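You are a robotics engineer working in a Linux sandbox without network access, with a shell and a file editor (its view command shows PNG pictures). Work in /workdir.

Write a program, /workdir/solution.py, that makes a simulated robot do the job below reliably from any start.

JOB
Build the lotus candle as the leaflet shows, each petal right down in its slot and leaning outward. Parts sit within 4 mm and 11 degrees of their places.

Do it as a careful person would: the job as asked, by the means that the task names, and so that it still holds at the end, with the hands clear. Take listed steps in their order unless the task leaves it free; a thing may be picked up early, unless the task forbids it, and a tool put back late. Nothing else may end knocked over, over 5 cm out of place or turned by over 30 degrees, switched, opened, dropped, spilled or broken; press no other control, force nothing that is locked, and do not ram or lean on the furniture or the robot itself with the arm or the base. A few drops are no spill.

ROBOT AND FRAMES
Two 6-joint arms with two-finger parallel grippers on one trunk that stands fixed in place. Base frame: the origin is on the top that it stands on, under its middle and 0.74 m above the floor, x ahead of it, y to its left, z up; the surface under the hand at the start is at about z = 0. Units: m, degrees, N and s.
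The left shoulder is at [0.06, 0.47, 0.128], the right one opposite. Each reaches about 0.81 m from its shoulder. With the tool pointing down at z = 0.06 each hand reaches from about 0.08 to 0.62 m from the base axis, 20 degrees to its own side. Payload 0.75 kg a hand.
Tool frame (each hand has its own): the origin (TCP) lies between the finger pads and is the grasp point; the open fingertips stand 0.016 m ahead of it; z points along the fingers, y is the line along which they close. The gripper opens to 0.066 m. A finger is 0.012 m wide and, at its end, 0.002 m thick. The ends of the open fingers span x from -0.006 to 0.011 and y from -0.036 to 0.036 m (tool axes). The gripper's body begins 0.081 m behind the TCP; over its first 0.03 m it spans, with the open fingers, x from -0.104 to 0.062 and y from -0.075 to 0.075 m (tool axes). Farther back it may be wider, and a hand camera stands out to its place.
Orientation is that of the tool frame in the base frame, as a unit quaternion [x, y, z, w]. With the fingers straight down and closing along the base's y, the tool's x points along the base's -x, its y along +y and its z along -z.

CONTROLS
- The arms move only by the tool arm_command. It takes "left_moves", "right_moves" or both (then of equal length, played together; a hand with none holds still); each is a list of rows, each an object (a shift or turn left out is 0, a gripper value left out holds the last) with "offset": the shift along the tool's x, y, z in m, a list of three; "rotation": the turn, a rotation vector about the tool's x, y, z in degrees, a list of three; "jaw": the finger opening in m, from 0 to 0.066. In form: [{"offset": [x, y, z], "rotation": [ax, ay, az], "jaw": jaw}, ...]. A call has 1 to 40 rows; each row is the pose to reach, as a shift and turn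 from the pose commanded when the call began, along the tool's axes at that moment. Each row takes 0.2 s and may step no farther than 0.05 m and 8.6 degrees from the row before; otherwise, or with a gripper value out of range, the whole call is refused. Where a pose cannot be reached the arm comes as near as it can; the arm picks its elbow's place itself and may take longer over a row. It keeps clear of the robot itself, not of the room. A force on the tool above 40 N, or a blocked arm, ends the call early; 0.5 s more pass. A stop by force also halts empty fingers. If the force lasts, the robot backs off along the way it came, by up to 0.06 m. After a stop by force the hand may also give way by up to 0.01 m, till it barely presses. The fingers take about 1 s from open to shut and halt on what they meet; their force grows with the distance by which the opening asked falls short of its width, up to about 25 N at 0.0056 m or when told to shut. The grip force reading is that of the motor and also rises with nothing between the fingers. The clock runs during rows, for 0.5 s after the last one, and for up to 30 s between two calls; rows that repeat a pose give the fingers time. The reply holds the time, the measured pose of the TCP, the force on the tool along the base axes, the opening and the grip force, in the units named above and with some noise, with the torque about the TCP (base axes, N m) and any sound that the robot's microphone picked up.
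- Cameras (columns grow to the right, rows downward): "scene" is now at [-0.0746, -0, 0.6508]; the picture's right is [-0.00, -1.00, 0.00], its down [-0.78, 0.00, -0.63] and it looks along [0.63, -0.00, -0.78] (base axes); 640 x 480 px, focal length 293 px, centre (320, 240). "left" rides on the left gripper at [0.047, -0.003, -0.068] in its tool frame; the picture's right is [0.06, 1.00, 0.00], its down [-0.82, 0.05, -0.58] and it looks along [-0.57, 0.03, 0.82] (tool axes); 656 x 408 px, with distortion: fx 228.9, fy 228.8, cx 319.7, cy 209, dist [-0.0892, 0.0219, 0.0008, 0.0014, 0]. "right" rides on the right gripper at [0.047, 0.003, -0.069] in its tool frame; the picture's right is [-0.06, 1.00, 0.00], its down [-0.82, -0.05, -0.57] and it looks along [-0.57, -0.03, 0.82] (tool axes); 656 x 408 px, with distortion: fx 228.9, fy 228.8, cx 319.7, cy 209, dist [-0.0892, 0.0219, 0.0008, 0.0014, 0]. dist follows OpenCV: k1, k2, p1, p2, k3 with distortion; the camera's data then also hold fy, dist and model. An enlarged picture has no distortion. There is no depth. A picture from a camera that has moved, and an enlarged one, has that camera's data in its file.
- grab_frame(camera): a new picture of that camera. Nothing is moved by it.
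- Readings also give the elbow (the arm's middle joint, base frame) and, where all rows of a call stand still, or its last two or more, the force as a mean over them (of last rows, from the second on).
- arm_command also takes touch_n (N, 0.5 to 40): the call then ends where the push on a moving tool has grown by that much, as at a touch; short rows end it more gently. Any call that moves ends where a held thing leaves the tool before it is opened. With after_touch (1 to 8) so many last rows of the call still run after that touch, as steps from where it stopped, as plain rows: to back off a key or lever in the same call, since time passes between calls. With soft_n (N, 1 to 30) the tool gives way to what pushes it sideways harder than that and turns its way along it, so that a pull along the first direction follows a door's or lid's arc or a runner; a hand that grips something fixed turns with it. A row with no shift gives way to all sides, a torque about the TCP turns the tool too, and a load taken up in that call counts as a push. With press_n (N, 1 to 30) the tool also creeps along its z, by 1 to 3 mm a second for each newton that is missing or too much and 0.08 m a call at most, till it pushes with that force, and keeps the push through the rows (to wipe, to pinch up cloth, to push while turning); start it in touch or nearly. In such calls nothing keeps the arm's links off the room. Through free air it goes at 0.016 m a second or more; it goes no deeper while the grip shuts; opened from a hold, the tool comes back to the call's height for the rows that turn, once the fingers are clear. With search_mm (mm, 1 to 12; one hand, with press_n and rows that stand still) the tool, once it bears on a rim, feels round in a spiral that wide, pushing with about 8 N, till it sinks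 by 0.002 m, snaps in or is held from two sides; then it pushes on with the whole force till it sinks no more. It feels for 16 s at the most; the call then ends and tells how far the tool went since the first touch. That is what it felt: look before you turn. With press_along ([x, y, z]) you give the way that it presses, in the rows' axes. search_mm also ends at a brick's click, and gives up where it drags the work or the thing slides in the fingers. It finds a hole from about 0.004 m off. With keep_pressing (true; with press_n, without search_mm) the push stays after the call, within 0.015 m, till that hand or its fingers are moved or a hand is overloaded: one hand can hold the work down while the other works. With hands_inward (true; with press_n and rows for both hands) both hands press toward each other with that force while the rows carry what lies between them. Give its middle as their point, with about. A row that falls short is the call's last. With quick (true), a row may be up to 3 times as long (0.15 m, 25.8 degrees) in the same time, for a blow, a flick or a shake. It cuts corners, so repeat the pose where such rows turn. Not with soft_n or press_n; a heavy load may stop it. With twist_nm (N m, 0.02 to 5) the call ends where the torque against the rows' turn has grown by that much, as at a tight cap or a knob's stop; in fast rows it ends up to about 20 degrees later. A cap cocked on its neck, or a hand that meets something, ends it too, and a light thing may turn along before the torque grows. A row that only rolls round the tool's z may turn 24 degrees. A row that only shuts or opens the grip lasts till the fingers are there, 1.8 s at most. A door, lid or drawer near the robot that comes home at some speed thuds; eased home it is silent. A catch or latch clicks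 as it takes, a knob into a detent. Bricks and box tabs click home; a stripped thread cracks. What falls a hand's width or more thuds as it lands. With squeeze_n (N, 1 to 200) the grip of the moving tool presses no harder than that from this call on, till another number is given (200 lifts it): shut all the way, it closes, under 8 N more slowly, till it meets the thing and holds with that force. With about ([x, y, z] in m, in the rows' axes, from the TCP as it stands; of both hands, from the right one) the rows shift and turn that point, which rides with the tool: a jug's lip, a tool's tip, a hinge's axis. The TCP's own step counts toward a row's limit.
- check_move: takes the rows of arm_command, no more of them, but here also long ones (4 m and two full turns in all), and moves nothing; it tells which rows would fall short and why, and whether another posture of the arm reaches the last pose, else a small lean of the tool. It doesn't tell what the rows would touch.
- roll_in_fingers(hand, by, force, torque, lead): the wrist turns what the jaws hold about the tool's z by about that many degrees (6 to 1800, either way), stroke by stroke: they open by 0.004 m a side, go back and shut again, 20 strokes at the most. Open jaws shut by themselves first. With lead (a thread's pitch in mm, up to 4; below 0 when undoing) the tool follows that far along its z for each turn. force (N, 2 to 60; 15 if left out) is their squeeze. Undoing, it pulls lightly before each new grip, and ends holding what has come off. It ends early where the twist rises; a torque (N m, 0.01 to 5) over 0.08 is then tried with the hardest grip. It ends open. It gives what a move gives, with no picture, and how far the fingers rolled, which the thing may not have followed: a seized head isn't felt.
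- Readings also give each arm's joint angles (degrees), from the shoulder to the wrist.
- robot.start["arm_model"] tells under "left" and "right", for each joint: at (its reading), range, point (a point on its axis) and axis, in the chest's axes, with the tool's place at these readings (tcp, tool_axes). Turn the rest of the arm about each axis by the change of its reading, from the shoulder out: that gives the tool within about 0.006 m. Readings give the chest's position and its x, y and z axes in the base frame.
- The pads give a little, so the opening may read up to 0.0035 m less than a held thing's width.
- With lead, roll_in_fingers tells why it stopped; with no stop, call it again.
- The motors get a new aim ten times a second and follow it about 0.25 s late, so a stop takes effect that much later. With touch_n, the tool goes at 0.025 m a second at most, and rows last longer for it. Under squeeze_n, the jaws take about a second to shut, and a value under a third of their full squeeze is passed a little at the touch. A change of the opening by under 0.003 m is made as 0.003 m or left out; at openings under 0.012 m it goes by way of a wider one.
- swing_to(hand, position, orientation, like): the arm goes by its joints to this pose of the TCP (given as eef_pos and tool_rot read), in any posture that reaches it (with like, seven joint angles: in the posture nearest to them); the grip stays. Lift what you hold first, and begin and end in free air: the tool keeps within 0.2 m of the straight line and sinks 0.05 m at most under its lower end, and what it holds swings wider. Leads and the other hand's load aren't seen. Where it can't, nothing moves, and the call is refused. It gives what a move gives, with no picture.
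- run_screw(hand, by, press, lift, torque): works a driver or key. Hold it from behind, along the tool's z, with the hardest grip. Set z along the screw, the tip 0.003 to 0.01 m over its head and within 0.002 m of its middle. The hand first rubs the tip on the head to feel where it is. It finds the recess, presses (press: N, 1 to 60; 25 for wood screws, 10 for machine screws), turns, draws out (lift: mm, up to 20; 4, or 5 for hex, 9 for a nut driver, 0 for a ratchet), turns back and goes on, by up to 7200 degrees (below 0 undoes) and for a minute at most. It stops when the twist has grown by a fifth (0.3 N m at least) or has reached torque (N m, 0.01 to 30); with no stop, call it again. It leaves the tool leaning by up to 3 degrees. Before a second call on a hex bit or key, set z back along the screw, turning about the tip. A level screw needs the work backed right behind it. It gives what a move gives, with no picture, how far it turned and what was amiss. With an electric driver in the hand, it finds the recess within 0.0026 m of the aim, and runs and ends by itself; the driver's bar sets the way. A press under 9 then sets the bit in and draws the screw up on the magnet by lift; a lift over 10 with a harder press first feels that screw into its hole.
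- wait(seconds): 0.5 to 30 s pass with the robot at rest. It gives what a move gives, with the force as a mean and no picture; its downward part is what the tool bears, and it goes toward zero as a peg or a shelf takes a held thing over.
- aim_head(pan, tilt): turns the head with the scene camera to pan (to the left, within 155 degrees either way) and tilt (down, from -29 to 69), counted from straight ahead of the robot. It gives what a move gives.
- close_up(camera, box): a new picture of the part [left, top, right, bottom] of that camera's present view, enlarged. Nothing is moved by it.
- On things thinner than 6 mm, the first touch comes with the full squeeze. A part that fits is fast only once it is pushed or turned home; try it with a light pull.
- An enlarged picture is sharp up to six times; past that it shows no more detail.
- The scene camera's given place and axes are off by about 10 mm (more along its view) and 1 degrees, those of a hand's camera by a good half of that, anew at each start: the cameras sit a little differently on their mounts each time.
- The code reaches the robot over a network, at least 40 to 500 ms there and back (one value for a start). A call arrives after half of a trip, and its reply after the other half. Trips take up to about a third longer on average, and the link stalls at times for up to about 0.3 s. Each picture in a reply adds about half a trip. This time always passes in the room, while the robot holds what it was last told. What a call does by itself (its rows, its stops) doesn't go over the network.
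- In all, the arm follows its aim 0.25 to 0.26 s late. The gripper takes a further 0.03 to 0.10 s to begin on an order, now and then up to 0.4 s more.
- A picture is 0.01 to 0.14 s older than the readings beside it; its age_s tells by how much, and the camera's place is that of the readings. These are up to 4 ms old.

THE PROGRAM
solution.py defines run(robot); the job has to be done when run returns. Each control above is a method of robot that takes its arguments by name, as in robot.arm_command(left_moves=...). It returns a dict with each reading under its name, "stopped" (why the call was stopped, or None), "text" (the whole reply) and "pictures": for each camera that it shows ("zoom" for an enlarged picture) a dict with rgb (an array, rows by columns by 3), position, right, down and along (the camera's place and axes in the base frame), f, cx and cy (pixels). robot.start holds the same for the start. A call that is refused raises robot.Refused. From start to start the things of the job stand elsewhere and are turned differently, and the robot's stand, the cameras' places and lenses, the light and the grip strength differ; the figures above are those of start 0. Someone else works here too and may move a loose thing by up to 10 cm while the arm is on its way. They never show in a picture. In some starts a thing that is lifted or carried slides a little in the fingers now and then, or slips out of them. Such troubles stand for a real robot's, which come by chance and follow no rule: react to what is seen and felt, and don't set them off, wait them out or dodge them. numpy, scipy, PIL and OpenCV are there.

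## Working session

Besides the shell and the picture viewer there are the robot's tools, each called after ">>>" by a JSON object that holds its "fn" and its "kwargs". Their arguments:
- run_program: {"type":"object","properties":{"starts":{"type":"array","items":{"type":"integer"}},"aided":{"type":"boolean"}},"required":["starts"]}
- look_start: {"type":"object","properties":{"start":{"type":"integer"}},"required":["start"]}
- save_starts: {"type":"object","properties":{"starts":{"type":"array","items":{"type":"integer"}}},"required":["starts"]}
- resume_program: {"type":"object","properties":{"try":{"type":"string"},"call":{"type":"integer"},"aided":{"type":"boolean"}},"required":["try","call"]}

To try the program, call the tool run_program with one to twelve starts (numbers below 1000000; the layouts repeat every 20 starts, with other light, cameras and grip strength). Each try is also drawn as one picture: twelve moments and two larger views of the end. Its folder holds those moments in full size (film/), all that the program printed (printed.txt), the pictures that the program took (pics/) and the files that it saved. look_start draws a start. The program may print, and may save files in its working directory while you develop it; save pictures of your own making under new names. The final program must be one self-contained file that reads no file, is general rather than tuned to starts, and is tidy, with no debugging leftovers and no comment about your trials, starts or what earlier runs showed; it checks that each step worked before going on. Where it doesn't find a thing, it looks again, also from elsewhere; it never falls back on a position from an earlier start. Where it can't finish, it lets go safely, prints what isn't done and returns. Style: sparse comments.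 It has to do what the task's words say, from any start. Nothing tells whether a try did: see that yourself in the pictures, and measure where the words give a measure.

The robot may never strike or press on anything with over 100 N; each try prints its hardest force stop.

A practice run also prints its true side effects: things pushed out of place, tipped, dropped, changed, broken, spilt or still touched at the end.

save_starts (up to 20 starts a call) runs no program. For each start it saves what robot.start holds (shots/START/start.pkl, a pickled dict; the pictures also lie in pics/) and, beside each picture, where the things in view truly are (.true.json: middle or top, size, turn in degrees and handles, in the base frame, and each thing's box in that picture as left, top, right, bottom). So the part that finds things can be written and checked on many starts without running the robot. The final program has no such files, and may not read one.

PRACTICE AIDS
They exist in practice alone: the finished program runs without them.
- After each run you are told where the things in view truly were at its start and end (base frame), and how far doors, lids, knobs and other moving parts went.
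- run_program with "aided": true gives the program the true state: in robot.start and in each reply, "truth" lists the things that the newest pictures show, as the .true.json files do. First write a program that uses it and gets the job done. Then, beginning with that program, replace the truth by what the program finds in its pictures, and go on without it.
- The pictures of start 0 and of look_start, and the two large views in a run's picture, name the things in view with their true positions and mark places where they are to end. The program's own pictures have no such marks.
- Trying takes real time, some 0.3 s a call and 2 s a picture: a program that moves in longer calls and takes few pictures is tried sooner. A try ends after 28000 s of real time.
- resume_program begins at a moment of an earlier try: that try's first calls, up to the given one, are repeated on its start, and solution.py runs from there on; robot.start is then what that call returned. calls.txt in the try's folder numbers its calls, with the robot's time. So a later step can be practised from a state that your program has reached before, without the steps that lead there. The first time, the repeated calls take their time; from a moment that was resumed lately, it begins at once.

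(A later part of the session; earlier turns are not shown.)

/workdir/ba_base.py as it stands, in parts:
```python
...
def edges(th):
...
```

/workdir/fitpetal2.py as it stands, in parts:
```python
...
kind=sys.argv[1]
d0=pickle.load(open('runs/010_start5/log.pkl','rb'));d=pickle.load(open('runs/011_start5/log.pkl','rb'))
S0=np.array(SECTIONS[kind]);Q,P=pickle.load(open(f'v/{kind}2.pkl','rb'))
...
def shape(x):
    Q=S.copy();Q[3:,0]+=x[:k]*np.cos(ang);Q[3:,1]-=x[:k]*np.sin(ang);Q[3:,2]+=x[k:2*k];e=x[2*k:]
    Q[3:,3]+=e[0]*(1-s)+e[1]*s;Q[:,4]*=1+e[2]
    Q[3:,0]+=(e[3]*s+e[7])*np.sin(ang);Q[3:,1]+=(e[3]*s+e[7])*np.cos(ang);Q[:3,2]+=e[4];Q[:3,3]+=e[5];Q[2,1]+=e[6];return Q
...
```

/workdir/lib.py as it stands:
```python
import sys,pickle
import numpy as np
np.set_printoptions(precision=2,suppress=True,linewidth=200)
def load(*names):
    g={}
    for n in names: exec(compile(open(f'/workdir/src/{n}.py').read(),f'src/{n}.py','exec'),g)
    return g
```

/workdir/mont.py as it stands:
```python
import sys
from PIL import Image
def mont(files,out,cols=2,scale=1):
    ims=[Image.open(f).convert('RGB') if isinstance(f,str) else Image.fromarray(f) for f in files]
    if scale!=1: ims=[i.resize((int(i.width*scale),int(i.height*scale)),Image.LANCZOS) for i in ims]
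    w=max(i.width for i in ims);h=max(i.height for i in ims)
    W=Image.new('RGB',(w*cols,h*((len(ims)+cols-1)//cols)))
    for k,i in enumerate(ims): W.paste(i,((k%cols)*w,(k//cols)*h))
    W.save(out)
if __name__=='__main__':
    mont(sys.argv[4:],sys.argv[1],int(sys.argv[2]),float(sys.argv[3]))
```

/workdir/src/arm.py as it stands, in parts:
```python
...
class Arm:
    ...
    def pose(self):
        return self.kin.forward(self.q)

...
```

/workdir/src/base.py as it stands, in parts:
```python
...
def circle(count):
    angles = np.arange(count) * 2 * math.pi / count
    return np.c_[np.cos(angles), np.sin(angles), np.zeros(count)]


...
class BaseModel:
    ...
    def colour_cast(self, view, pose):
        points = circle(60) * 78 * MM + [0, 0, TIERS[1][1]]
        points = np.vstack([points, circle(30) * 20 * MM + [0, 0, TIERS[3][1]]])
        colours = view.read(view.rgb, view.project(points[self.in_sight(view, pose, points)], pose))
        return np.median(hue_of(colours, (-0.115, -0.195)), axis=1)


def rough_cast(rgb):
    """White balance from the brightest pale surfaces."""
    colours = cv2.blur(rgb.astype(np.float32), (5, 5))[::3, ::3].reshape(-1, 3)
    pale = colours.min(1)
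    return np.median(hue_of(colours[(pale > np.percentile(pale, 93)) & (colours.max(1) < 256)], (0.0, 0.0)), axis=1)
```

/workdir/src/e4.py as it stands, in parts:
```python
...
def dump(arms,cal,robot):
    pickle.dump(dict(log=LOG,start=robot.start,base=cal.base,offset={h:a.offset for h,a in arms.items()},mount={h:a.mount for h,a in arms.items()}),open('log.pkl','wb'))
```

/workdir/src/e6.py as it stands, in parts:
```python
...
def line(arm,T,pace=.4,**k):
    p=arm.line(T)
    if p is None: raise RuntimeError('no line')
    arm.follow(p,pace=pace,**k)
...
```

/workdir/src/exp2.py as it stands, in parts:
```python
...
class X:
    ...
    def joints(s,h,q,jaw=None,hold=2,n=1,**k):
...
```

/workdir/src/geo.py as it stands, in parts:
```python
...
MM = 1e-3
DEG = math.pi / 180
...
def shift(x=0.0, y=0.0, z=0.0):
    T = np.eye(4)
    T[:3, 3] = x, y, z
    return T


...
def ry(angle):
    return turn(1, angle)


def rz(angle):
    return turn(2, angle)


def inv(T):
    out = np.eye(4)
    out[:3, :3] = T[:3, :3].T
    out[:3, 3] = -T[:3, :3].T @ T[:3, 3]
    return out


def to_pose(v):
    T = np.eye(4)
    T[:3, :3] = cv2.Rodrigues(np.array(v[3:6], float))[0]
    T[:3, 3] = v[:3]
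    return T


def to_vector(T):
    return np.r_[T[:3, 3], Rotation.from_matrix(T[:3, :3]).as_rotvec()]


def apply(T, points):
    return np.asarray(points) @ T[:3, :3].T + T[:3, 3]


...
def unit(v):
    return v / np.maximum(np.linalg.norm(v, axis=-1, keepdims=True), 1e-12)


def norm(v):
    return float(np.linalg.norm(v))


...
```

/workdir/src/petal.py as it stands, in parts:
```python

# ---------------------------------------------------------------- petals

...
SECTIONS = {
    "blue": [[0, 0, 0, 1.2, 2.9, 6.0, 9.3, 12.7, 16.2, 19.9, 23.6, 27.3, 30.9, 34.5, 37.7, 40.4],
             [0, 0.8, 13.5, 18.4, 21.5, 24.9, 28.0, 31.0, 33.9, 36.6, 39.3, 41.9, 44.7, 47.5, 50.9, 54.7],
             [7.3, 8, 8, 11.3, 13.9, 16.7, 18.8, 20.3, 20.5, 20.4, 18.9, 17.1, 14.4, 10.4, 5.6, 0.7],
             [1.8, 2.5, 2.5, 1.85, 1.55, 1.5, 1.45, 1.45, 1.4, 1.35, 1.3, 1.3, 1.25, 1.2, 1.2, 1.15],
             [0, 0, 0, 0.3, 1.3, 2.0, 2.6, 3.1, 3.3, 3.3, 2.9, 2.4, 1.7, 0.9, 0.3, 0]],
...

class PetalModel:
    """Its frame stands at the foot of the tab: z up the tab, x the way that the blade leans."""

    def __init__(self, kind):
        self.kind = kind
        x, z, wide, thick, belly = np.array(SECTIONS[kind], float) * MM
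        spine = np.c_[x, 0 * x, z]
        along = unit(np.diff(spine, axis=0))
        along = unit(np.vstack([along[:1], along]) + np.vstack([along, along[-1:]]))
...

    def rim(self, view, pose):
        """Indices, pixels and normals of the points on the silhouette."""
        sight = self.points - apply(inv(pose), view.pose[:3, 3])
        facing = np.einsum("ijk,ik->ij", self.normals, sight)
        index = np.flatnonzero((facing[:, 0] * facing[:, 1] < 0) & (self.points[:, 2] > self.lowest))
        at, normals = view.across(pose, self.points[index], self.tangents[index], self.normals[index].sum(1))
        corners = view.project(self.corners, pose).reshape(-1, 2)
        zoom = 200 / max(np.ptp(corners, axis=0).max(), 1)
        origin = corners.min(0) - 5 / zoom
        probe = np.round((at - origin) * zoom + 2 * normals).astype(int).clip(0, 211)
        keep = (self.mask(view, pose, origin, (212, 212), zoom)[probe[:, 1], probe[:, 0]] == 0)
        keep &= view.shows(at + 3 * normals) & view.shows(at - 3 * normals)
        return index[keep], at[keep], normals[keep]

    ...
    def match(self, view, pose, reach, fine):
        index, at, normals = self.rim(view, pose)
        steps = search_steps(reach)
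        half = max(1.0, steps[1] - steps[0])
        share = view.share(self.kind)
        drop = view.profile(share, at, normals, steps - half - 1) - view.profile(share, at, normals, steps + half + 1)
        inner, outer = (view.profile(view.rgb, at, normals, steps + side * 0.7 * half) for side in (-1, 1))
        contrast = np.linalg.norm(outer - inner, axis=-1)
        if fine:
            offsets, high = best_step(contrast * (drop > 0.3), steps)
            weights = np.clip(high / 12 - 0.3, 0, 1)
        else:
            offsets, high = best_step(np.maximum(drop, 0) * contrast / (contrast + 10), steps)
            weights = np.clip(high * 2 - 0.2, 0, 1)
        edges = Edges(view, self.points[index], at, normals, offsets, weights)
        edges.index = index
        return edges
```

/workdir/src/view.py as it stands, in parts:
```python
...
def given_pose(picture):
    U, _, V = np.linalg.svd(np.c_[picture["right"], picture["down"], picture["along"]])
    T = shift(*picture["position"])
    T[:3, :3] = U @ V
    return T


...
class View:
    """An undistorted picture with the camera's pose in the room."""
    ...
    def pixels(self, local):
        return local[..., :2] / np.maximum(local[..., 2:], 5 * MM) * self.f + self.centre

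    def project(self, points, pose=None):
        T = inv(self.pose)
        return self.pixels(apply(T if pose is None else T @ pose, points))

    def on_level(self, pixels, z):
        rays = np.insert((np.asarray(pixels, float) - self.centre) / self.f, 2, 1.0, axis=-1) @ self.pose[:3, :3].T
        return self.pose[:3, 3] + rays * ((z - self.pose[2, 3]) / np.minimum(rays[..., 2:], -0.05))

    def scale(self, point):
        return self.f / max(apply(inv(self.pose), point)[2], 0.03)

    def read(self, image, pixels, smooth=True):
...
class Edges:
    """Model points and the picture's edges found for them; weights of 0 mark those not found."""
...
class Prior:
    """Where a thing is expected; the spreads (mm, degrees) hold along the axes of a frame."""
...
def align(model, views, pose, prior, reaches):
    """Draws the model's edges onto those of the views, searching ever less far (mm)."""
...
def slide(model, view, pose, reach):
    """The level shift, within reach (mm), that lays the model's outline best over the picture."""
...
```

>>> {"fn": "run_program", "kwargs": {"starts": [3,10,15,16,18,4], "aided": true}}

```text
start 3: the program ran to its end; ended at 5 s after 7 calls; force stops 0; side effects: none; picture: runs/013_start3/film.png
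truly, at the start (base frame, m): lotus base middle [0.287, -0.074, 0.026], turned -88.0 degrees; lotus petal middle [0.231, 0.26, 0.035], turned -86.0 degrees; lotus petal middle [0.236, 0.191, 0.035], turned -86.0 degrees; lotus petal middle [0.241, 0.121, 0.035], turned -86.0 degrees; lotus petal middle [0.132, 0.338, 0.002], turned -32.0 degrees; lotus petal middle [0.306, 0.196, 0.035], turned -86.0 degrees; lotus petal middle [0.311, 0.126, 0.035], turned -86.0 degrees; lotus petal middle [0.277, 0.429, 0.002], turned 41.0 degrees; lotus petal middle [0.38, 0.148, 0.035], turned -86.0 degrees; lotus petal middle [0.215, -0.245, 0.021], turned -91.0 degrees; lotus petal middle [0.239, -0.319, 0.039], turned -90.0 degrees; lotus petal middle [0.239, -0.389, 0.039], turned -90.0 degrees; lotus petal middle [0.31, -0.249, 0.039], turned -90.0 degrees; lotus petal middle [0.309, -0.319, 0.039], turned -90.0 degrees; lotus petal middle [0.309, -0.389, 0.039], turned -90.0 degrees; lotus petal middle [0.373, -0.241, 0.038], turned -90.0 degrees
truly, at the end (base frame, m): lotus base middle [0.287, -0.074, 0.026], turned -88.0 degrees; lotus petal middle [0.231, 0.26, 0.035], turned -86.0 degrees; lotus petal middle [0.236, 0.191, 0.035], turned -86.0 degrees; lotus petal middle [0.241, 0.121, 0.035], turned -86.0 degrees; lotus petal middle [0.132, 0.338, 0.002], turned -32.0 degrees; lotus petal middle [0.306, 0.196, 0.035], turned -86.0 degrees; lotus petal middle [0.311, 0.126, 0.035], turned -86.0 degrees; lotus petal middle [0.277, 0.429, 0.002], turned 41.0 degrees; lotus petal middle [0.38, 0.148, 0.035], turned -86.0 degrees; lotus petal middle [0.215, -0.245, 0.021], turned -91.0 degrees; lotus petal middle [0.239, -0.319, 0.039], turned -90.0 degrees;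 lotus petal middle [0.239, -0.389, 0.039], turned -90.0 degrees; lotus petal middle [0.31, -0.249, 0.039], turned -90.0 degrees; lotus petal middle [0.309, -0.319, 0.039], turned -90.0 degrees; lotus petal middle [0.309, -0.389, 0.039], turned -90.0 degrees; lotus petal middle [0.373, -0.241, 0.038], turned -90.0 degrees

start 10: the program ran to its end; ended at 7 s after 7 calls; force stops 0; side effects: none; picture: runs/013_start10/film.png
truly, at the start (base frame, m): lotus base middle [0.29, -0.094, 0.026], turned -90.0 degrees; lotus petal middle [0.276, 0.23, 0.035], turned -90.0 degrees; lotus petal middle [0.14, 0.057, 0.002], turned 129.0 degrees; lotus petal middle [0.276, 0.09, 0.035], turned -90.0 degrees; lotus petal middle [0.202, 0.304, 0.002], turned 180.0 degrees; lotus petal middle [0.346, 0.16, 0.035], turned -90.0 degrees; lotus petal middle [0.346, 0.09, 0.035], turned -90.0 degrees; lotus petal middle [0.439, 0.175, 0.019], turned 118.0 degrees; lotus petal middle [0.416, 0.107, 0.035], turned -90.0 degrees; lotus petal middle [0.189, -0.288, 0.002], turned -82.0 degrees; lotus petal middle [0.281, -0.369, 0.039], turned -93.0 degrees; lotus petal middle [0.227, -0.441, 0.015], turned -114.0 degrees; lotus petal middle [0.355, -0.303, 0.039], turned -93.0 degrees; lotus petal middle [0.351, -0.373, 0.039], turned -93.0 degrees; lotus petal middle [0.348, -0.443, 0.039], turned -93.0 degrees; lotus petal middle [0.418, -0.297, 0.038], turned -93.0 degrees
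truly, at the end (base frame, m): lotus base middle [0.29, -0.094, 0.026], turned -90.0 degrees; lotus petal middle [0.276, 0.23, 0.035], turned -90.0 degrees; lotus petal middle [0.14, 0.057, 0.002], turned 129.0 degrees; lotus petal middle [0.276, 0.09, 0.035], turned -90.0 degrees; lotus petal middle [0.202, 0.304, 0.002], turned 180.0 degrees; lotus petal middle [0.346, 0.16, 0.035], turned -90.0 degrees; lotus petal middle [0.346, 0.09, 0.035], turned -90.0 degrees; lotus petal middle [0.439, 0.175, 0.019], turned 118.0 degrees; lotus petal middle [0.416, 0.107, 0.035], turned -90.0 degrees; lotus petal middle [0.189, -0.288, 0.002], turned -82.0 degrees; lotus petal middle [0.281, -0.369, 0.039], turned -93.0 degrees; lotus petal middle [0.227, -0.441, 0.015], turned -114.0 degrees; lotus petal middle [0.355, -0.303, 0.039], turned -93.0 degrees; lotus petal middle [0.351, -0.373, 0.039], turned -93.0 degrees; lotus petal middle [0.348, -0.443, 0.039], turned -93.0 degrees; lotus petal middle [0.418, -0.297, 0.038], turned -93.0 degrees

start 15: the program ran to its end; ended at 5 s after 7 calls; force stops 0; side effects: none; picture: runs/013_start15/film.png
truly, at the start (base frame, m): lotus base middle [0.29, -0.05, 0.026], turned -98.0 degrees; lotus petal middle [0.179, 0.286, 0.017], turned -80.0 degrees; lotus petal middle [0.226, 0.21, 0.035], turned -90.0 degrees; lotus petal middle [0.226, 0.14, 0.035], turned -90.0 degrees; lotus petal middle [0.281, 0.383, 0.002], turned -20.0 degrees; lotus petal middle [0.296, 0.21, 0.035], turned -90.0 degrees; lotus petal middle [0.296, 0.14, 0.035], turned -90.0 degrees; lotus petal middle [0.477, 0.284, 0.002], turned -104.0 degrees; lotus petal middle [0.366, 0.157, 0.035], turned -90.0 degrees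; lotus petal middle [0.177, -0.288, 0.002], turned -168.0 degrees; lotus petal middle [0.23, -0.348, 0.039], turned -91.0 degrees; lotus petal middle [0.071, -0.237, 0.002], turned 27.0 degrees; lotus petal middle [0.301, -0.279, 0.039], turned -91.0 degrees; lotus petal middle [0.3, -0.349, 0.039], turned -91.0 degrees; lotus petal middle [0.299, -0.419, 0.039], turned -91.0 degrees; lotus petal middle [0.364, -0.271, 0.038], turned -91.0 degrees
truly, at the end (base frame, m): lotus base middle [0.29, -0.05, 0.026], turned -98.0 degrees; lotus petal middle [0.179, 0.286, 0.017], turned -80.0 degrees; lotus petal middle [0.226, 0.21, 0.035], turned -90.0 degrees; lotus petal middle [0.226, 0.14, 0.035], turned -90.0 degrees; lotus petal middle [0.281, 0.383, 0.002], turned -20.0 degrees; lotus petal middle [0.296, 0.21, 0.035], turned -90.0 degrees; lotus petal middle [0.296, 0.14, 0.035], turned -90.0 degrees; lotus petal middle [0.477, 0.284, 0.002], turned -104.0 degrees; lotus petal middle [0.366, 0.157, 0.035], turned -90.0 degrees; lotus petal middle [0.177, -0.288, 0.002], turned -168.0 degrees; lotus petal middle [0.23, -0.348, 0.039], turned -91.0 degrees; lotus petal middle [0.071, -0.237, 0.002], turned 27.0 degrees; lotus petal middle [0.301, -0.279, 0.039], turned -91.0 degrees; lotus petal middle [0.3, -0.349, 0.039], turned -91.0 degrees; lotus petal middle [0.299, -0.419, 0.039], turned -91.0 degrees; lotus petal middle [0.364, -0.271, 0.038], turned -91.0 degrees

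start 16: the program ran to its end; ended at 7 s after 7 calls; force stops 0; side effects: none; picture: runs/013_start16/film.png
truly, at the start (base frame, m): lotus base middle [0.35, -0.088, 0.026], turned -99.0 degrees; lotus petal middle [0.221, 0.233, 0.035], turned -75.0 degrees; lotus petal middle [0.239, 0.166, 0.035], turned -75.0 degrees; lotus petal middle [0.258, 0.098, 0.035], turned -75.0 degrees; lotus petal middle [0.288, 0.252, 0.035], turned -75.0 degrees; lotus petal middle [0.307, 0.184, 0.035], turned -75.0 degrees; lotus petal middle [0.325, 0.117, 0.035], turned -75.0 degrees; lotus petal middle [0.569, 0.14, 0.002], turned -134.0 degrees; lotus petal middle [0.388, 0.153, 0.035], turned -75.0 degrees; lotus petal middle [0.243, -0.302, 0.039], turned -86.0 degrees; lotus petal middle [0.248, -0.372, 0.039], turned -86.0 degrees; lotus petal middle [0.195, -0.476, 0.002], turned 158.0 degrees; lotus petal middle [0.313, -0.297, 0.039], turned -86.0 degrees; lotus petal middle [0.318, -0.367, 0.039], turned -86.0 degrees; lotus petal middle [0.322, -0.437, 0.039], turned -86.0 degrees; lotus petal middle [0.376, -0.284, 0.038], turned -86.0 degrees
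truly, at the end (base frame, m): lotus base middle [0.35, -0.088, 0.026], turned -99.0 degrees; lotus petal middle [0.221, 0.233, 0.035], turned -75.0 degrees; lotus petal middle [0.239, 0.166, 0.035], turned -75.0 degrees; lotus petal middle [0.258, 0.098, 0.035], turned -75.0 degrees; lotus petal middle [0.288, 0.252, 0.035], turned -75.0 degrees; lotus petal middle [0.307, 0.184, 0.035], turned -75.0 degrees; lotus petal middle [0.325, 0.117, 0.035], turned -75.0 degrees; lotus petal middle [0.569, 0.14, 0.002], turned -134.0 degrees; lotus petal middle [0.388, 0.153, 0.035], turned -75.0 degrees; lotus petal middle [0.243, -0.302, 0.039], turned -86.0 degrees; lotus petal middle [0.248, -0.372, 0.039], turned -86.0 degrees; lotus petal middle [0.195, -0.476, 0.002], turned 158.0 degrees; lotus petal middle [0.313, -0.297, 0.039], turned -86.0 degrees; lotus petal middle [0.318, -0.367, 0.039], turned -86.0 degrees; lotus petal middle [0.322, -0.437, 0.039], turned -86.0 degrees; lotus petal middle [0.376, -0.284, 0.038], turned -86.0 degrees

start 18: the program ran to its end; ended at 5 s after 7 calls; force stops 0; side effects: none; picture: runs/013_start18/film.png
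truly, at the start (base frame, m): lotus base middle [0.34, -0.114, 0.026], turned -97.0 degrees; lotus petal middle [0.165, 0.225, 0.017], turned -76.0 degrees; lotus petal middle [0.242, 0.184, 0.035], turned -61.0 degrees; lotus petal middle [0.277, 0.123, 0.035], turned -61.0 degrees; lotus petal middle [0.266, 0.329, 0.016], turned 165.0 degrees; lotus petal middle [0.303, 0.218, 0.035], turned -61.0 degrees; lotus petal middle [0.338, 0.157, 0.035], turned -61.0 degrees; lotus petal middle [0.548, 0.183, 0.002], turned -173.0 degrees; lotus petal middle [0.39, 0.207, 0.035], turned -61.0 degrees; lotus petal middle [0.253, -0.336, 0.039], turned -92.0 degrees; lotus petal middle [0.25, -0.406, 0.039], turned -92.0 degrees; lotus petal middle [0.247, -0.476, 0.039], turned -92.0 degrees; lotus petal middle [0.323, -0.339, 0.039], turned -92.0 degrees; lotus petal middle [0.32, -0.409, 0.039], turned -92.0 degrees; lotus petal middle [0.277, -0.549, 0.002], turned -177.0 degrees; lotus petal middle [0.386, -0.333, 0.038], turned -92.0 degrees
truly, at the end (base frame, m): lotus base middle [0.34, -0.114, 0.026], turned -97.0 degrees; lotus petal middle [0.165, 0.225, 0.017], turned -76.0 degrees; lotus petal middle [0.242, 0.184, 0.035], turned -61.0 degrees; lotus petal middle [0.277, 0.123, 0.035], turned -61.0 degrees; lotus petal middle [0.266, 0.329, 0.016], turned 165.0 degrees; lotus petal middle [0.303, 0.218, 0.035], turned -61.0 degrees; lotus petal middle [0.338, 0.157, 0.035], turned -61.0 degrees; lotus petal middle [0.548, 0.183, 0.002], turned -173.0 degrees; lotus petal middle [0.39, 0.207, 0.035], turned -61.0 degrees; lotus petal middle [0.253, -0.336, 0.039], turned -92.0 degrees; lotus petal middle [0.25, -0.406, 0.039], turned -92.0 degrees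; lotus petal middle [0.247, -0.476, 0.039], turned -92.0 degrees; lotus petal middle [0.323, -0.339, 0.039], turned -92.0 degrees; lotus petal middle [0.32, -0.409, 0.039], turned -92.0 degrees; lotus petal middle [0.277, -0.549, 0.002], turned -177.0 degrees; lotus petal middle [0.386, -0.333, 0.038], turned -92.0 degrees

start 4: the program ran to its end; ended at 5 s after 7 calls; force stops 0; side effects: none; picture: runs/013_start4/film.png
truly, at the start (base frame, m): lotus base middle [0.333, 0.007, 0.026], turned -95.0 degrees; lotus petal middle [0.27, 0.327, 0.035], turned -92.0 degrees; lotus petal middle [0.267, 0.257, 0.035], turned -92.0 degrees; lotus petal middle [0.264, 0.187, 0.035], turned -92.0 degrees; lotus petal middle [0.382, 0.392, 0.002], turned -165.0 degrees; lotus petal middle [0.337, 0.254, 0.035], turned -92.0 degrees; lotus petal middle [0.334, 0.184, 0.035], turned -92.0 degrees; lotus petal middle [0.552, 0.226, 0.004], turned 179.0 degrees; lotus petal middle [0.405, 0.199, 0.035], turned -92.0 degrees; lotus petal middle [0.151, -0.239, 0.039], turned -71.0 degrees; lotus petal middle [0.174, -0.305, 0.039], turned -71.0 degrees; lotus petal middle [0.196, -0.372, 0.039], turned -71.0 degrees; lotus petal middle [0.218, -0.216, 0.039], turned -71.0 degrees; lotus petal middle [0.24, -0.283, 0.039], turned -71.0 degrees; lotus petal middle [0.262, -0.349, 0.039], turned -71.0 degrees; lotus petal middle [0.275, -0.188, 0.038], turned -71.0 degrees
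truly, at the end (base frame, m): lotus base middle [0.333, 0.007, 0.026], turned -95.0 degrees; lotus petal middle [0.27, 0.327, 0.035], turned -92.0 degrees; lotus petal middle [0.267, 0.257, 0.035], turned -92.0 degrees; lotus petal middle [0.264, 0.187, 0.035], turned -92.0 degrees; lotus petal middle [0.382, 0.392, 0.002], turned -165.0 degrees; lotus petal middle [0.337, 0.254, 0.035], turned -92.0 degrees; lotus petal middle [0.334, 0.184, 0.035], turned -92.0 degrees; lotus petal middle [0.552, 0.226, 0.004], turned 179.0 degrees; lotus petal middle [0.405, 0.199, 0.035], turned -92.0 degrees; lotus petal middle [0.151, -0.239, 0.039], turned -71.0 degrees; lotus petal middle [0.174, -0.305, 0.039], turned -71.0 degrees; lotus petal middle [0.196, -0.372, 0.039], turned -71.0 degrees; lotus petal middle [0.218, -0.216, 0.039], turned -71.0 degrees; lotus petal middle [0.24, -0.283, 0.039], turned -71.0 degrees; lotus petal middle [0.262, -0.349, 0.039], turned -71.0 degrees; lotus petal middle [0.275, -0.188, 0.038], turned -71.0 degrees
```

```bash
cd /workdir && ls runs | tail -7 && python3 -c "
import pickle,glob,numpy as np
from mont import mont
ims=[]
for f in sorted(glob.glob('runs/01[3-9]*/log.pkl')):
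    t=[p['rgb'] for p in pickle.load(open(f,'rb'))['two']]
    ims.append(np.vstack([np.hstack(t[:2]),np.hstack(t[2:])])[170:])
mont(ims,'v/a.png',2,.75)
"
```

```text
012_start5
013_start10
013_start15
013_start16
013_start18
013_start3
013_start4
```

View /workdir/v/a.png

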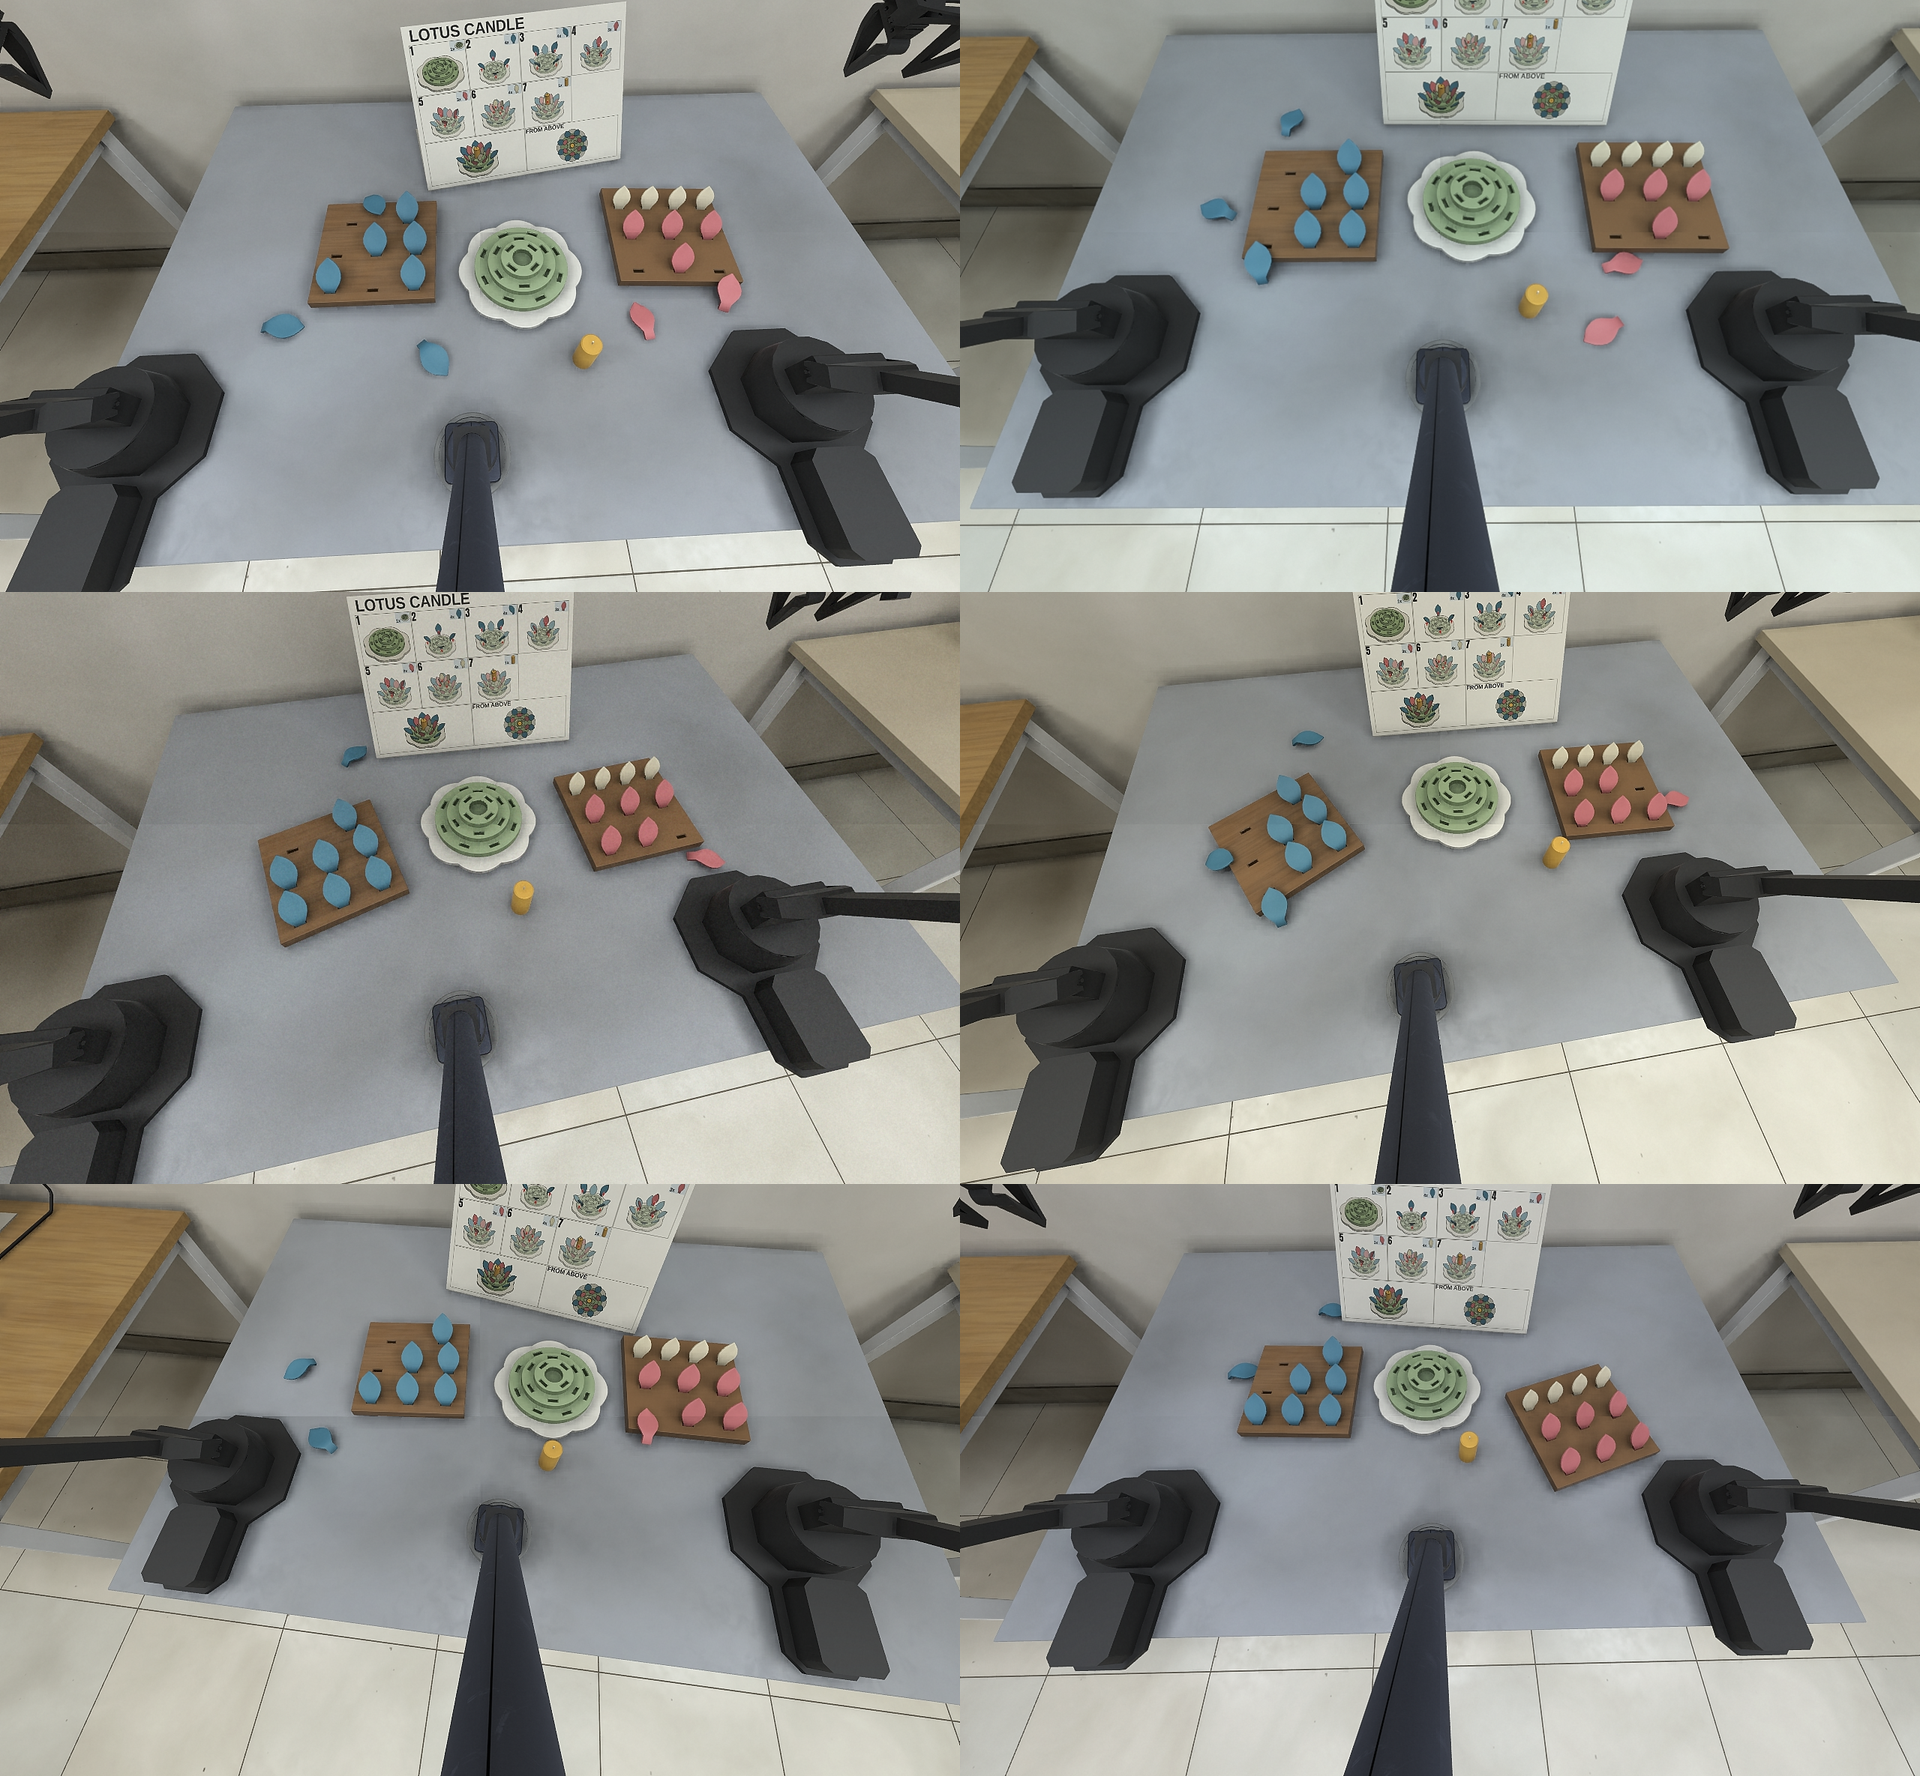

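```bash
cd /workdir && cat > scn.py <<'EOF'
from lib import *
import glob
def mosaic(tiles):
    t=[p['rgb'] for p in tiles];p=dict(tiles[0]);p['rgb']=np.vstack([np.hstack(t[:2]),np.hstack(t[2:])]);return p
def scenes():
    for f in sorted(glob.glob('/workdir/runs/013*/log.pkl')):
        d=pickle.load(open(f,'rb'));yield int(f.split('start')[1].split('/')[0]),d
EOF
cat > t2.py <<'EOF'
from scn import *
globals().update(load('geo','kin','view','base','petal'))
from mont import mont
from scipy.optimize import least_squares
ims=[]
for s,d in scenes():
    p=mosaic(d['two']);v=View(p,given_pose(p),rough_cast(p['rgb']))
    if s==10: print([(round(t['f']),t['cx'],t['cy'],t['rgb'].shape) for t in d['two']],np.abs(given_pose(d['two'][3])-v.pose).max())
    b=[t for t in d['start']['truth'] if t['name']=='lotus base'][0];B=shift(*b['centre'][:2])@rz((b['yaw']+90)*DEG)
    z=View(d['base'],given_pose(d['base']),v.cast);m=BaseModel()
    P,sc=slide(m,z,B,40);f=align(m,[z],P,Prior(P,15,3),[6,4,3,2,1.5,1,.6])
    v.pose=B@inv(f.pose)@v.pose;cast=m.colour_cast(z,f.pose)
    print(s,round(f.score,2),to_vector(inv(B)@f.pose)*np.r_[[1e3]*3,[57.3]*3],v.cast,cast);v.cast=cast
    # refine on petals
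    E=[]
    for t in d['start']['truth']:
        if t.get('tilt')==4 and t['size'][0]>.035:
            k='blue' if t['size'][0]>.04 else 'pink';pm=PetalModel(k);pm.lowest=.013
            Q=shift(*t['centre'])@rz((t['yaw']+90)*DEG)@ry(3.5*DEG)@shift(.0025-t['size'][1]/2,0,-t['size'][2]/2)
            Q2,_=slide(pm,v,Q,15);g=align(pm,[v],Q2,Prior(Q2,[9,9,.1],.3),[3,2,1.5,.8]);E.append((apply(Q,pm.spine[8]),v.project(pm.spine[8],g.pose)))
    E+=[(B[:3,3],v.project(B[:3,3]))]*2;C=v.pose.copy()
    def res(x): v.pose=C@to_pose(x);return np.r_[np.concatenate([v.project(a)-u for a,u in E]),x[:3]*100]
    r=least_squares(res,np.zeros(6));res(r.x);print('  cam',r.x*np.r_[[1e3]*3,[57.3]*3],np.abs(r.fun).mean())
    pickle.dump((v.pose,v.cast),open(f'v/cam{s}.pkl','wb'))
    if s in(10,3):
        g=np.stack(np.meshgrid(np.arange(650,-650,-1.),np.arange(700,-100,-1.)),-1)[...,::-1]*MM
        im=v.read(v.rgb,v.project(np.dstack([g,np.full(g.shape[:2],.02 if s==10 else 0)]))).astype(np.uint8).copy()
        for x in range(-100,701,100): cv2.line(im,(0,700-x),(1300,700-x),(255,0,0),1);cv2.putText(im,str(x),(2,698-x),0,.5,(255,255,0))
        for y in range(-600,601,100): cv2.line(im,(650-y,0),(650-y,800),(255,0,0),1);cv2.putText(im,str(y),(652-y,12),0,.5,(255,255,0))
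        ims.append(im)
mont(ims,'v/a.png',1,1)
d=pickle.load(open('runs/010_start5/log.pkl','rb'))
mont([e['p']['rgb'] for e in d['log'] if e['tag']=='candle'][:4],'v/b.png',4,.6)
EOF
python3 t2.py
```

```text
[(554, 640.0, 480.0, (480, 640, 3)), (554, 0.0, 480.0, (480, 640, 3)), (554, 640.0, 0.0, (480, 640, 3)), (554, 0.0, 0.0, (480, 640, 3))] 0.0
10 0.84 [-7.79 -3.27 -5.02  0.14  0.15 -1.19] [-0.   -0.04] [-0.01 -0.03]
  cam [-3.62 -0.62  1.04  0.02  0.34  0.34] 0.13898846003799495
15 0.8 [ 8.73 -8.4  -7.44 -0.39 -0.32 -0.66] [-0.04 -0.03] [-0.04 -0.03]
  cam [-0.62 -2.94  0.07 -0.18  0.04  0.05] 0.1176933584249651
16 0.81 [ -4.89 -15.44   5.67   0.03  -0.36  -1.23] [ 0.01 -0.06] [ 0.01 -0.05]
  cam [-1.71 -2.32  0.37 -0.16  0.14  0.09] 0.17574844084379604
18 0.82 [ 5.21  7.   -2.96  0.32 -0.86  0.05] [ 0.01 -0.08] [ 0.01 -0.08]
  cam [ 0.55 -3.39  0.41 -0.2  -0.08  0.06] 0.17195918703235502
3 0.84 [ 8.88 -9.47 -0.6  -0.89 -0.11  0.56] [ 0.   -0.06] [-0.   -0.06]
  cam [ 1.84 -1.02  0.31 -0.12 -0.13 -0.41] 0.17560174244246105
4 0.8 [ 6.94  8.09  1.42 -0.26 -0.06 -0.45] [-0.   -0.03] [-0.01 -0.03]
  cam [-2.73 -3.47  0.59 -0.23  0.16  0.19] 0.18526407355173705
```

View /workdir/v/a.png

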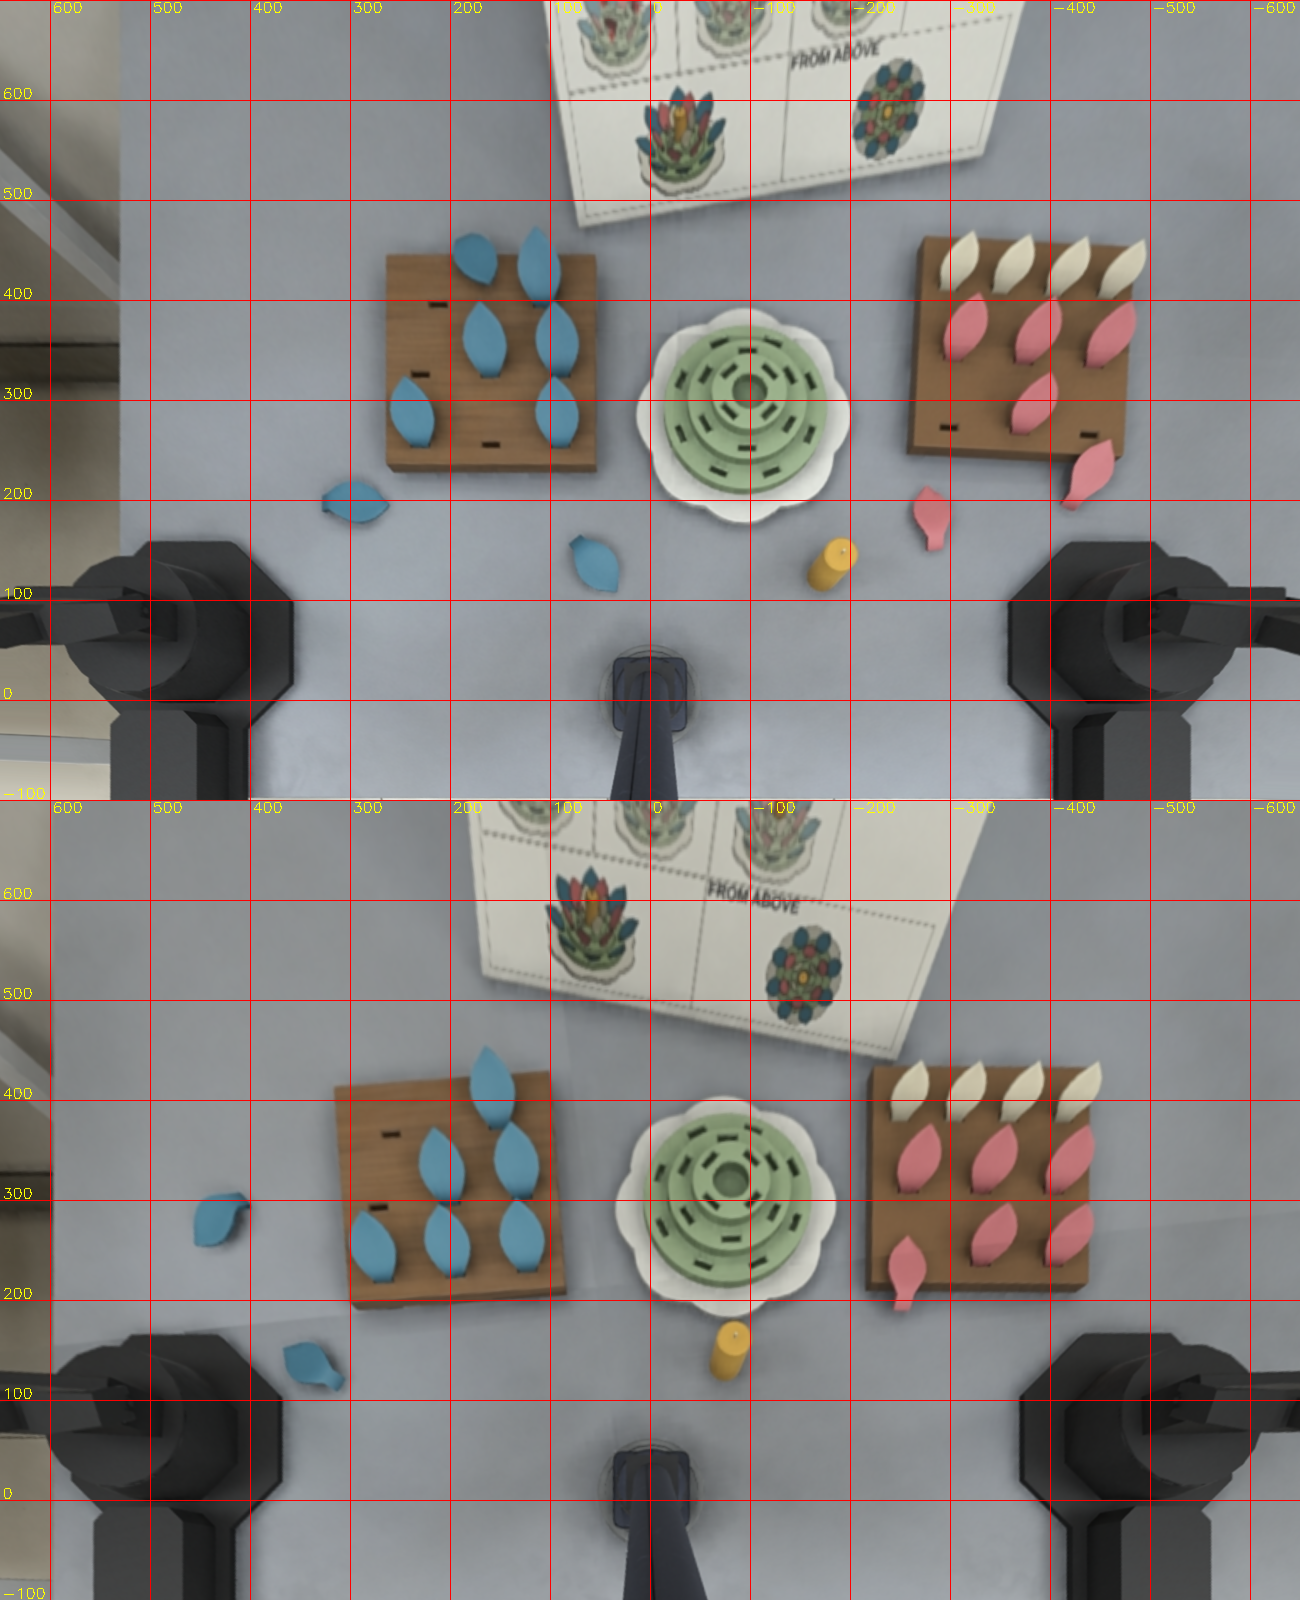

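View /workdir/v/b.png

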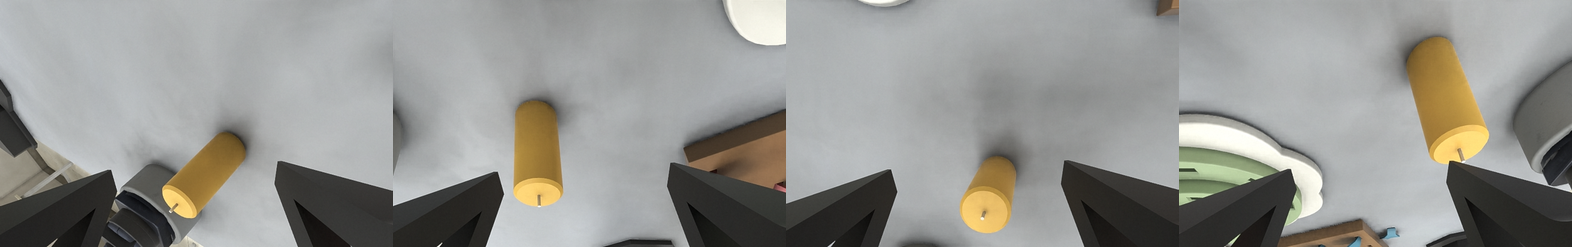

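```bash
cd /workdir && python3 - <<'EOF'
s=open('src/petal.py').read()
head=s[:s.index('class PetalModel')].replace('- petals','- shapes')
tail=s[s.index('    def rim(self'):]
mid='''class Shape:
    """A body swept through convex sections, matched to pictures by its silhouette."""

    def __init__(self, kind, corners, spacing, joints=None):
        self.kind = kind
        C = self.corners = corners
        self.pieces = [slice(a, b + 1) for a, b in zip(joints, joints[1:])] if joints else [slice(None)]
        after = np.roll(C, -1, 1)
        faces = unit(np.cross(after[1:] - C[:-1], C[1:] - after[:-1]))
        lids = unit(np.cross(C[[0, -1]], after[[0, -1]]).sum(1, keepdims=True)) * np.ones((C.shape[1], 1))
        caps = np.vstack([-lids[:1], faces, lids[1:]])
        starts = np.vstack([C[:-1], C]).reshape(-1, 3)
        ends = np.vstack([C[1:], after]).reshape(-1, 3)
        normals = np.stack([np.vstack([np.roll(faces, 1, 1), caps[:-1]]), np.vstack([faces, caps[1:]])], 2)
        counts = np.maximum(np.round(np.linalg.norm(ends - starts, axis=1) / spacing), 1).astype(int)
        owner = np.repeat(np.arange(len(counts)), counts)
        share = np.concatenate([(np.arange(n) + 0.5) / n for n in counts])
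        self.points = starts[owner] + (ends - starts)[owner] * share[:, None]
        self.tangents = unit(ends - starts)[owner]
        self.normals = normals.reshape(-1, 2, 3)[owner]
        self.lowest = -1.0

    def draw(self, pixels, shape):
        image = np.zeros(shape, np.uint8)
        at = np.round(pixels.clip(-4000, 4000) * 16).astype(np.int32)
        for piece in self.pieces:
            cv2.fillConvexPoly(image, cv2.convexHull(at[piece].reshape(-1, 2)), 1, shift=4)
        return image

    def mask(self, view, pose):
        return self.draw(view.project(self.corners, pose), view.covered.shape)

'''
tail=tail.replace("corners = view.project(self.corners, pose).reshape(-1, 2)","corners = view.project(self.corners, pose)").replace("np.ptp(corners, axis=0)","np.ptp(corners, axis=(0, 1))").replace("corners.min(0) - 5","corners.min((0, 1)) - 5").replace("(self.mask(view, pose, origin, (212, 212), zoom)[probe[:, 1], probe[:, 0]] == 0)","self.draw((corners - origin) * zoom, (212, 212))[probe[:, 1], probe[:, 0]] == 0")
tail=tail.replace('''        edges = Edges(view, self.points[index], at, normals, offsets, weights)
        edges.index = index
        return edges
''','''        return Edges(view, self.points[index], at, normals, offsets, weights)
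''')
tail+='''

class Petal(Shape):
    """Its frame stands at the foot of the tab: z up the tab, x the way that the blade leans."""

    def __init__(self, kind):
        x, z, wide, thick, belly = np.array(SECTIONS[kind], float) * MM
        spine = np.c_[x, 0 * x, z]
        along = unit(np.diff(spine, axis=0))
        along = unit(np.vstack([along[:1], along]) + np.vstack([along, along[-1:]]))
        back = along[:, ::-1] * [1, 0, -1]
        depths = np.outer(thick, [-1, 1, 1, 1, 1, -1]) + np.outer(belly, [0, 0, 1, 1, 0, 0])
        sides = np.outer(wide, [-1, -1, -0.4, 0.4, 1, 1])
        corners = spine[:, None] + back[:, None] * depths[..., None] + sides[..., None] * [0, 1, 0]
        super().__init__(kind, corners, 2 * MM, [0, 2, 3, 4, 5, 12, 15])
        self.spine, self.wide = spine, wide


def rings(radii, heights, count=32):
    return np.array([circle(count) * radius + [0, 0, height] for radius, height in zip(radii, heights)])


def slab(low, high):
    plan = [(low[0], low[1]), (high[0], low[1]), (high[0], high[1]), (low[0], high[1])]
    return np.array([[[x, y, z] for x, y in plan] for z in (low[2], high[2])])
'''
open('src/shape.py','w').write(head+mid+tail)
EOF
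cat > t3.py <<'EOF'
from scn import *
globals().update(load('geo','kin','view','base','shape'))
from scipy.optimize import least_squares,minimize
d=pickle.load(open('runs/010_start5/log.pkl','rb'))
V=[View(e['p'],e['pose'],e['cast']) for e in d['log'] if e['tag']=='candle']
def mk(x): return Shape('wax',rings(np.array([x[0]-x[2],x[0],x[0],x[0]-x[3]])*MM,np.array([0,x[2],x[1]-x[3],x[1]])*MM),3*MM)
x=np.array([15.5,70,1.5,1.5]);P=shift(.16,-.075)
P,_=slide(mk(x),V[1],P,30);P=align(mk(x),V,P,Prior(P,[9,9,.1],.1),[8,6,4,3,2]).pose
for reach in(4,3,2,1,.6):
    m=mk(x);E=[m.match(v,P,reach*v.scale(P[:3,3])*MM,reach<1.5) for v in V]
    zs=[0,x[2],x[1]-x[3],x[1]]
    def res(y):
        out=[]
        for v,e in zip(V,E):
            z=e.points[:,2]*1e3;r=np.hypot(*e.points[:,:2].T)*1e3
            r2=r+np.interp(z,zs,[y[0]-y[2]-x[0]+x[2],y[0]-x[0],y[0]-x[0],y[0]-y[3]-x[0]+x[3]]);z2=np.interp(z,zs,[0,y[2],y[1]-y[3],y[1]])
            pts=np.c_[e.points[:,:2]*(r2/r)[:,None]+y[4:6]*MM,z2*MM]
            out.append(np.sum((v.project(pts,P)-e.targets)*e.normals,1)*e.weights**.5)
        return np.concatenate(out)
    r=least_squares(res,np.r_[x,0,0],loss='cauchy',f_scale=.5);x=r.x[:4];P=P@shift(*r.x[4:]*MM)
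print('candle',x,P[:3,3],np.median(abs(r.fun)))
for s,d in scenes():
    p=mosaic(d['two']);v=View(p,*pickle.load(open(f'v/cam{s}.pkl','rb')))
    if s not in(10,16):continue
    px={10:[(401,27),(626,1),(429,190),(620,158)],16:[(347,596-592),None,(376,758-592),(569,740-592)]}[s]
    px=[None if u is None else np.array(u)/.75+[0,170] for u in px]
    a,b=v.on_level(np.array(px[2:]),0.);yaw=math.atan2(*(a-b)[[0,1]]*[-1,1]);T=shift(*(a+b)/2)@rz(yaw);w=norm(a-b)
    r=least_squares(lambda x:np.concatenate([v.project([x[0],sg*w/2,x[1]],T)-u for sg,u in zip((1,-1),px) if u is not None]),[.1,.25]);print(s,w,r.x,r.fun,norm(r.x),math.atan2(*r.x)/DEG)
EOF
python3 t3.py
```

```text
candle [15.41 70.76  2.24  2.02] [ 0.12 -0.08  0.  ] 0.2632420449127738
10 0.4215937389792678 [0.15 0.26] [ 0.37 -0.17 -0.01  0.11] 0.30227499880949527 30.017443930184022
16 0.42370800638427214 [0.16 0.26] [-0.  0.] 0.3035935065190683 31.733554414424862
```

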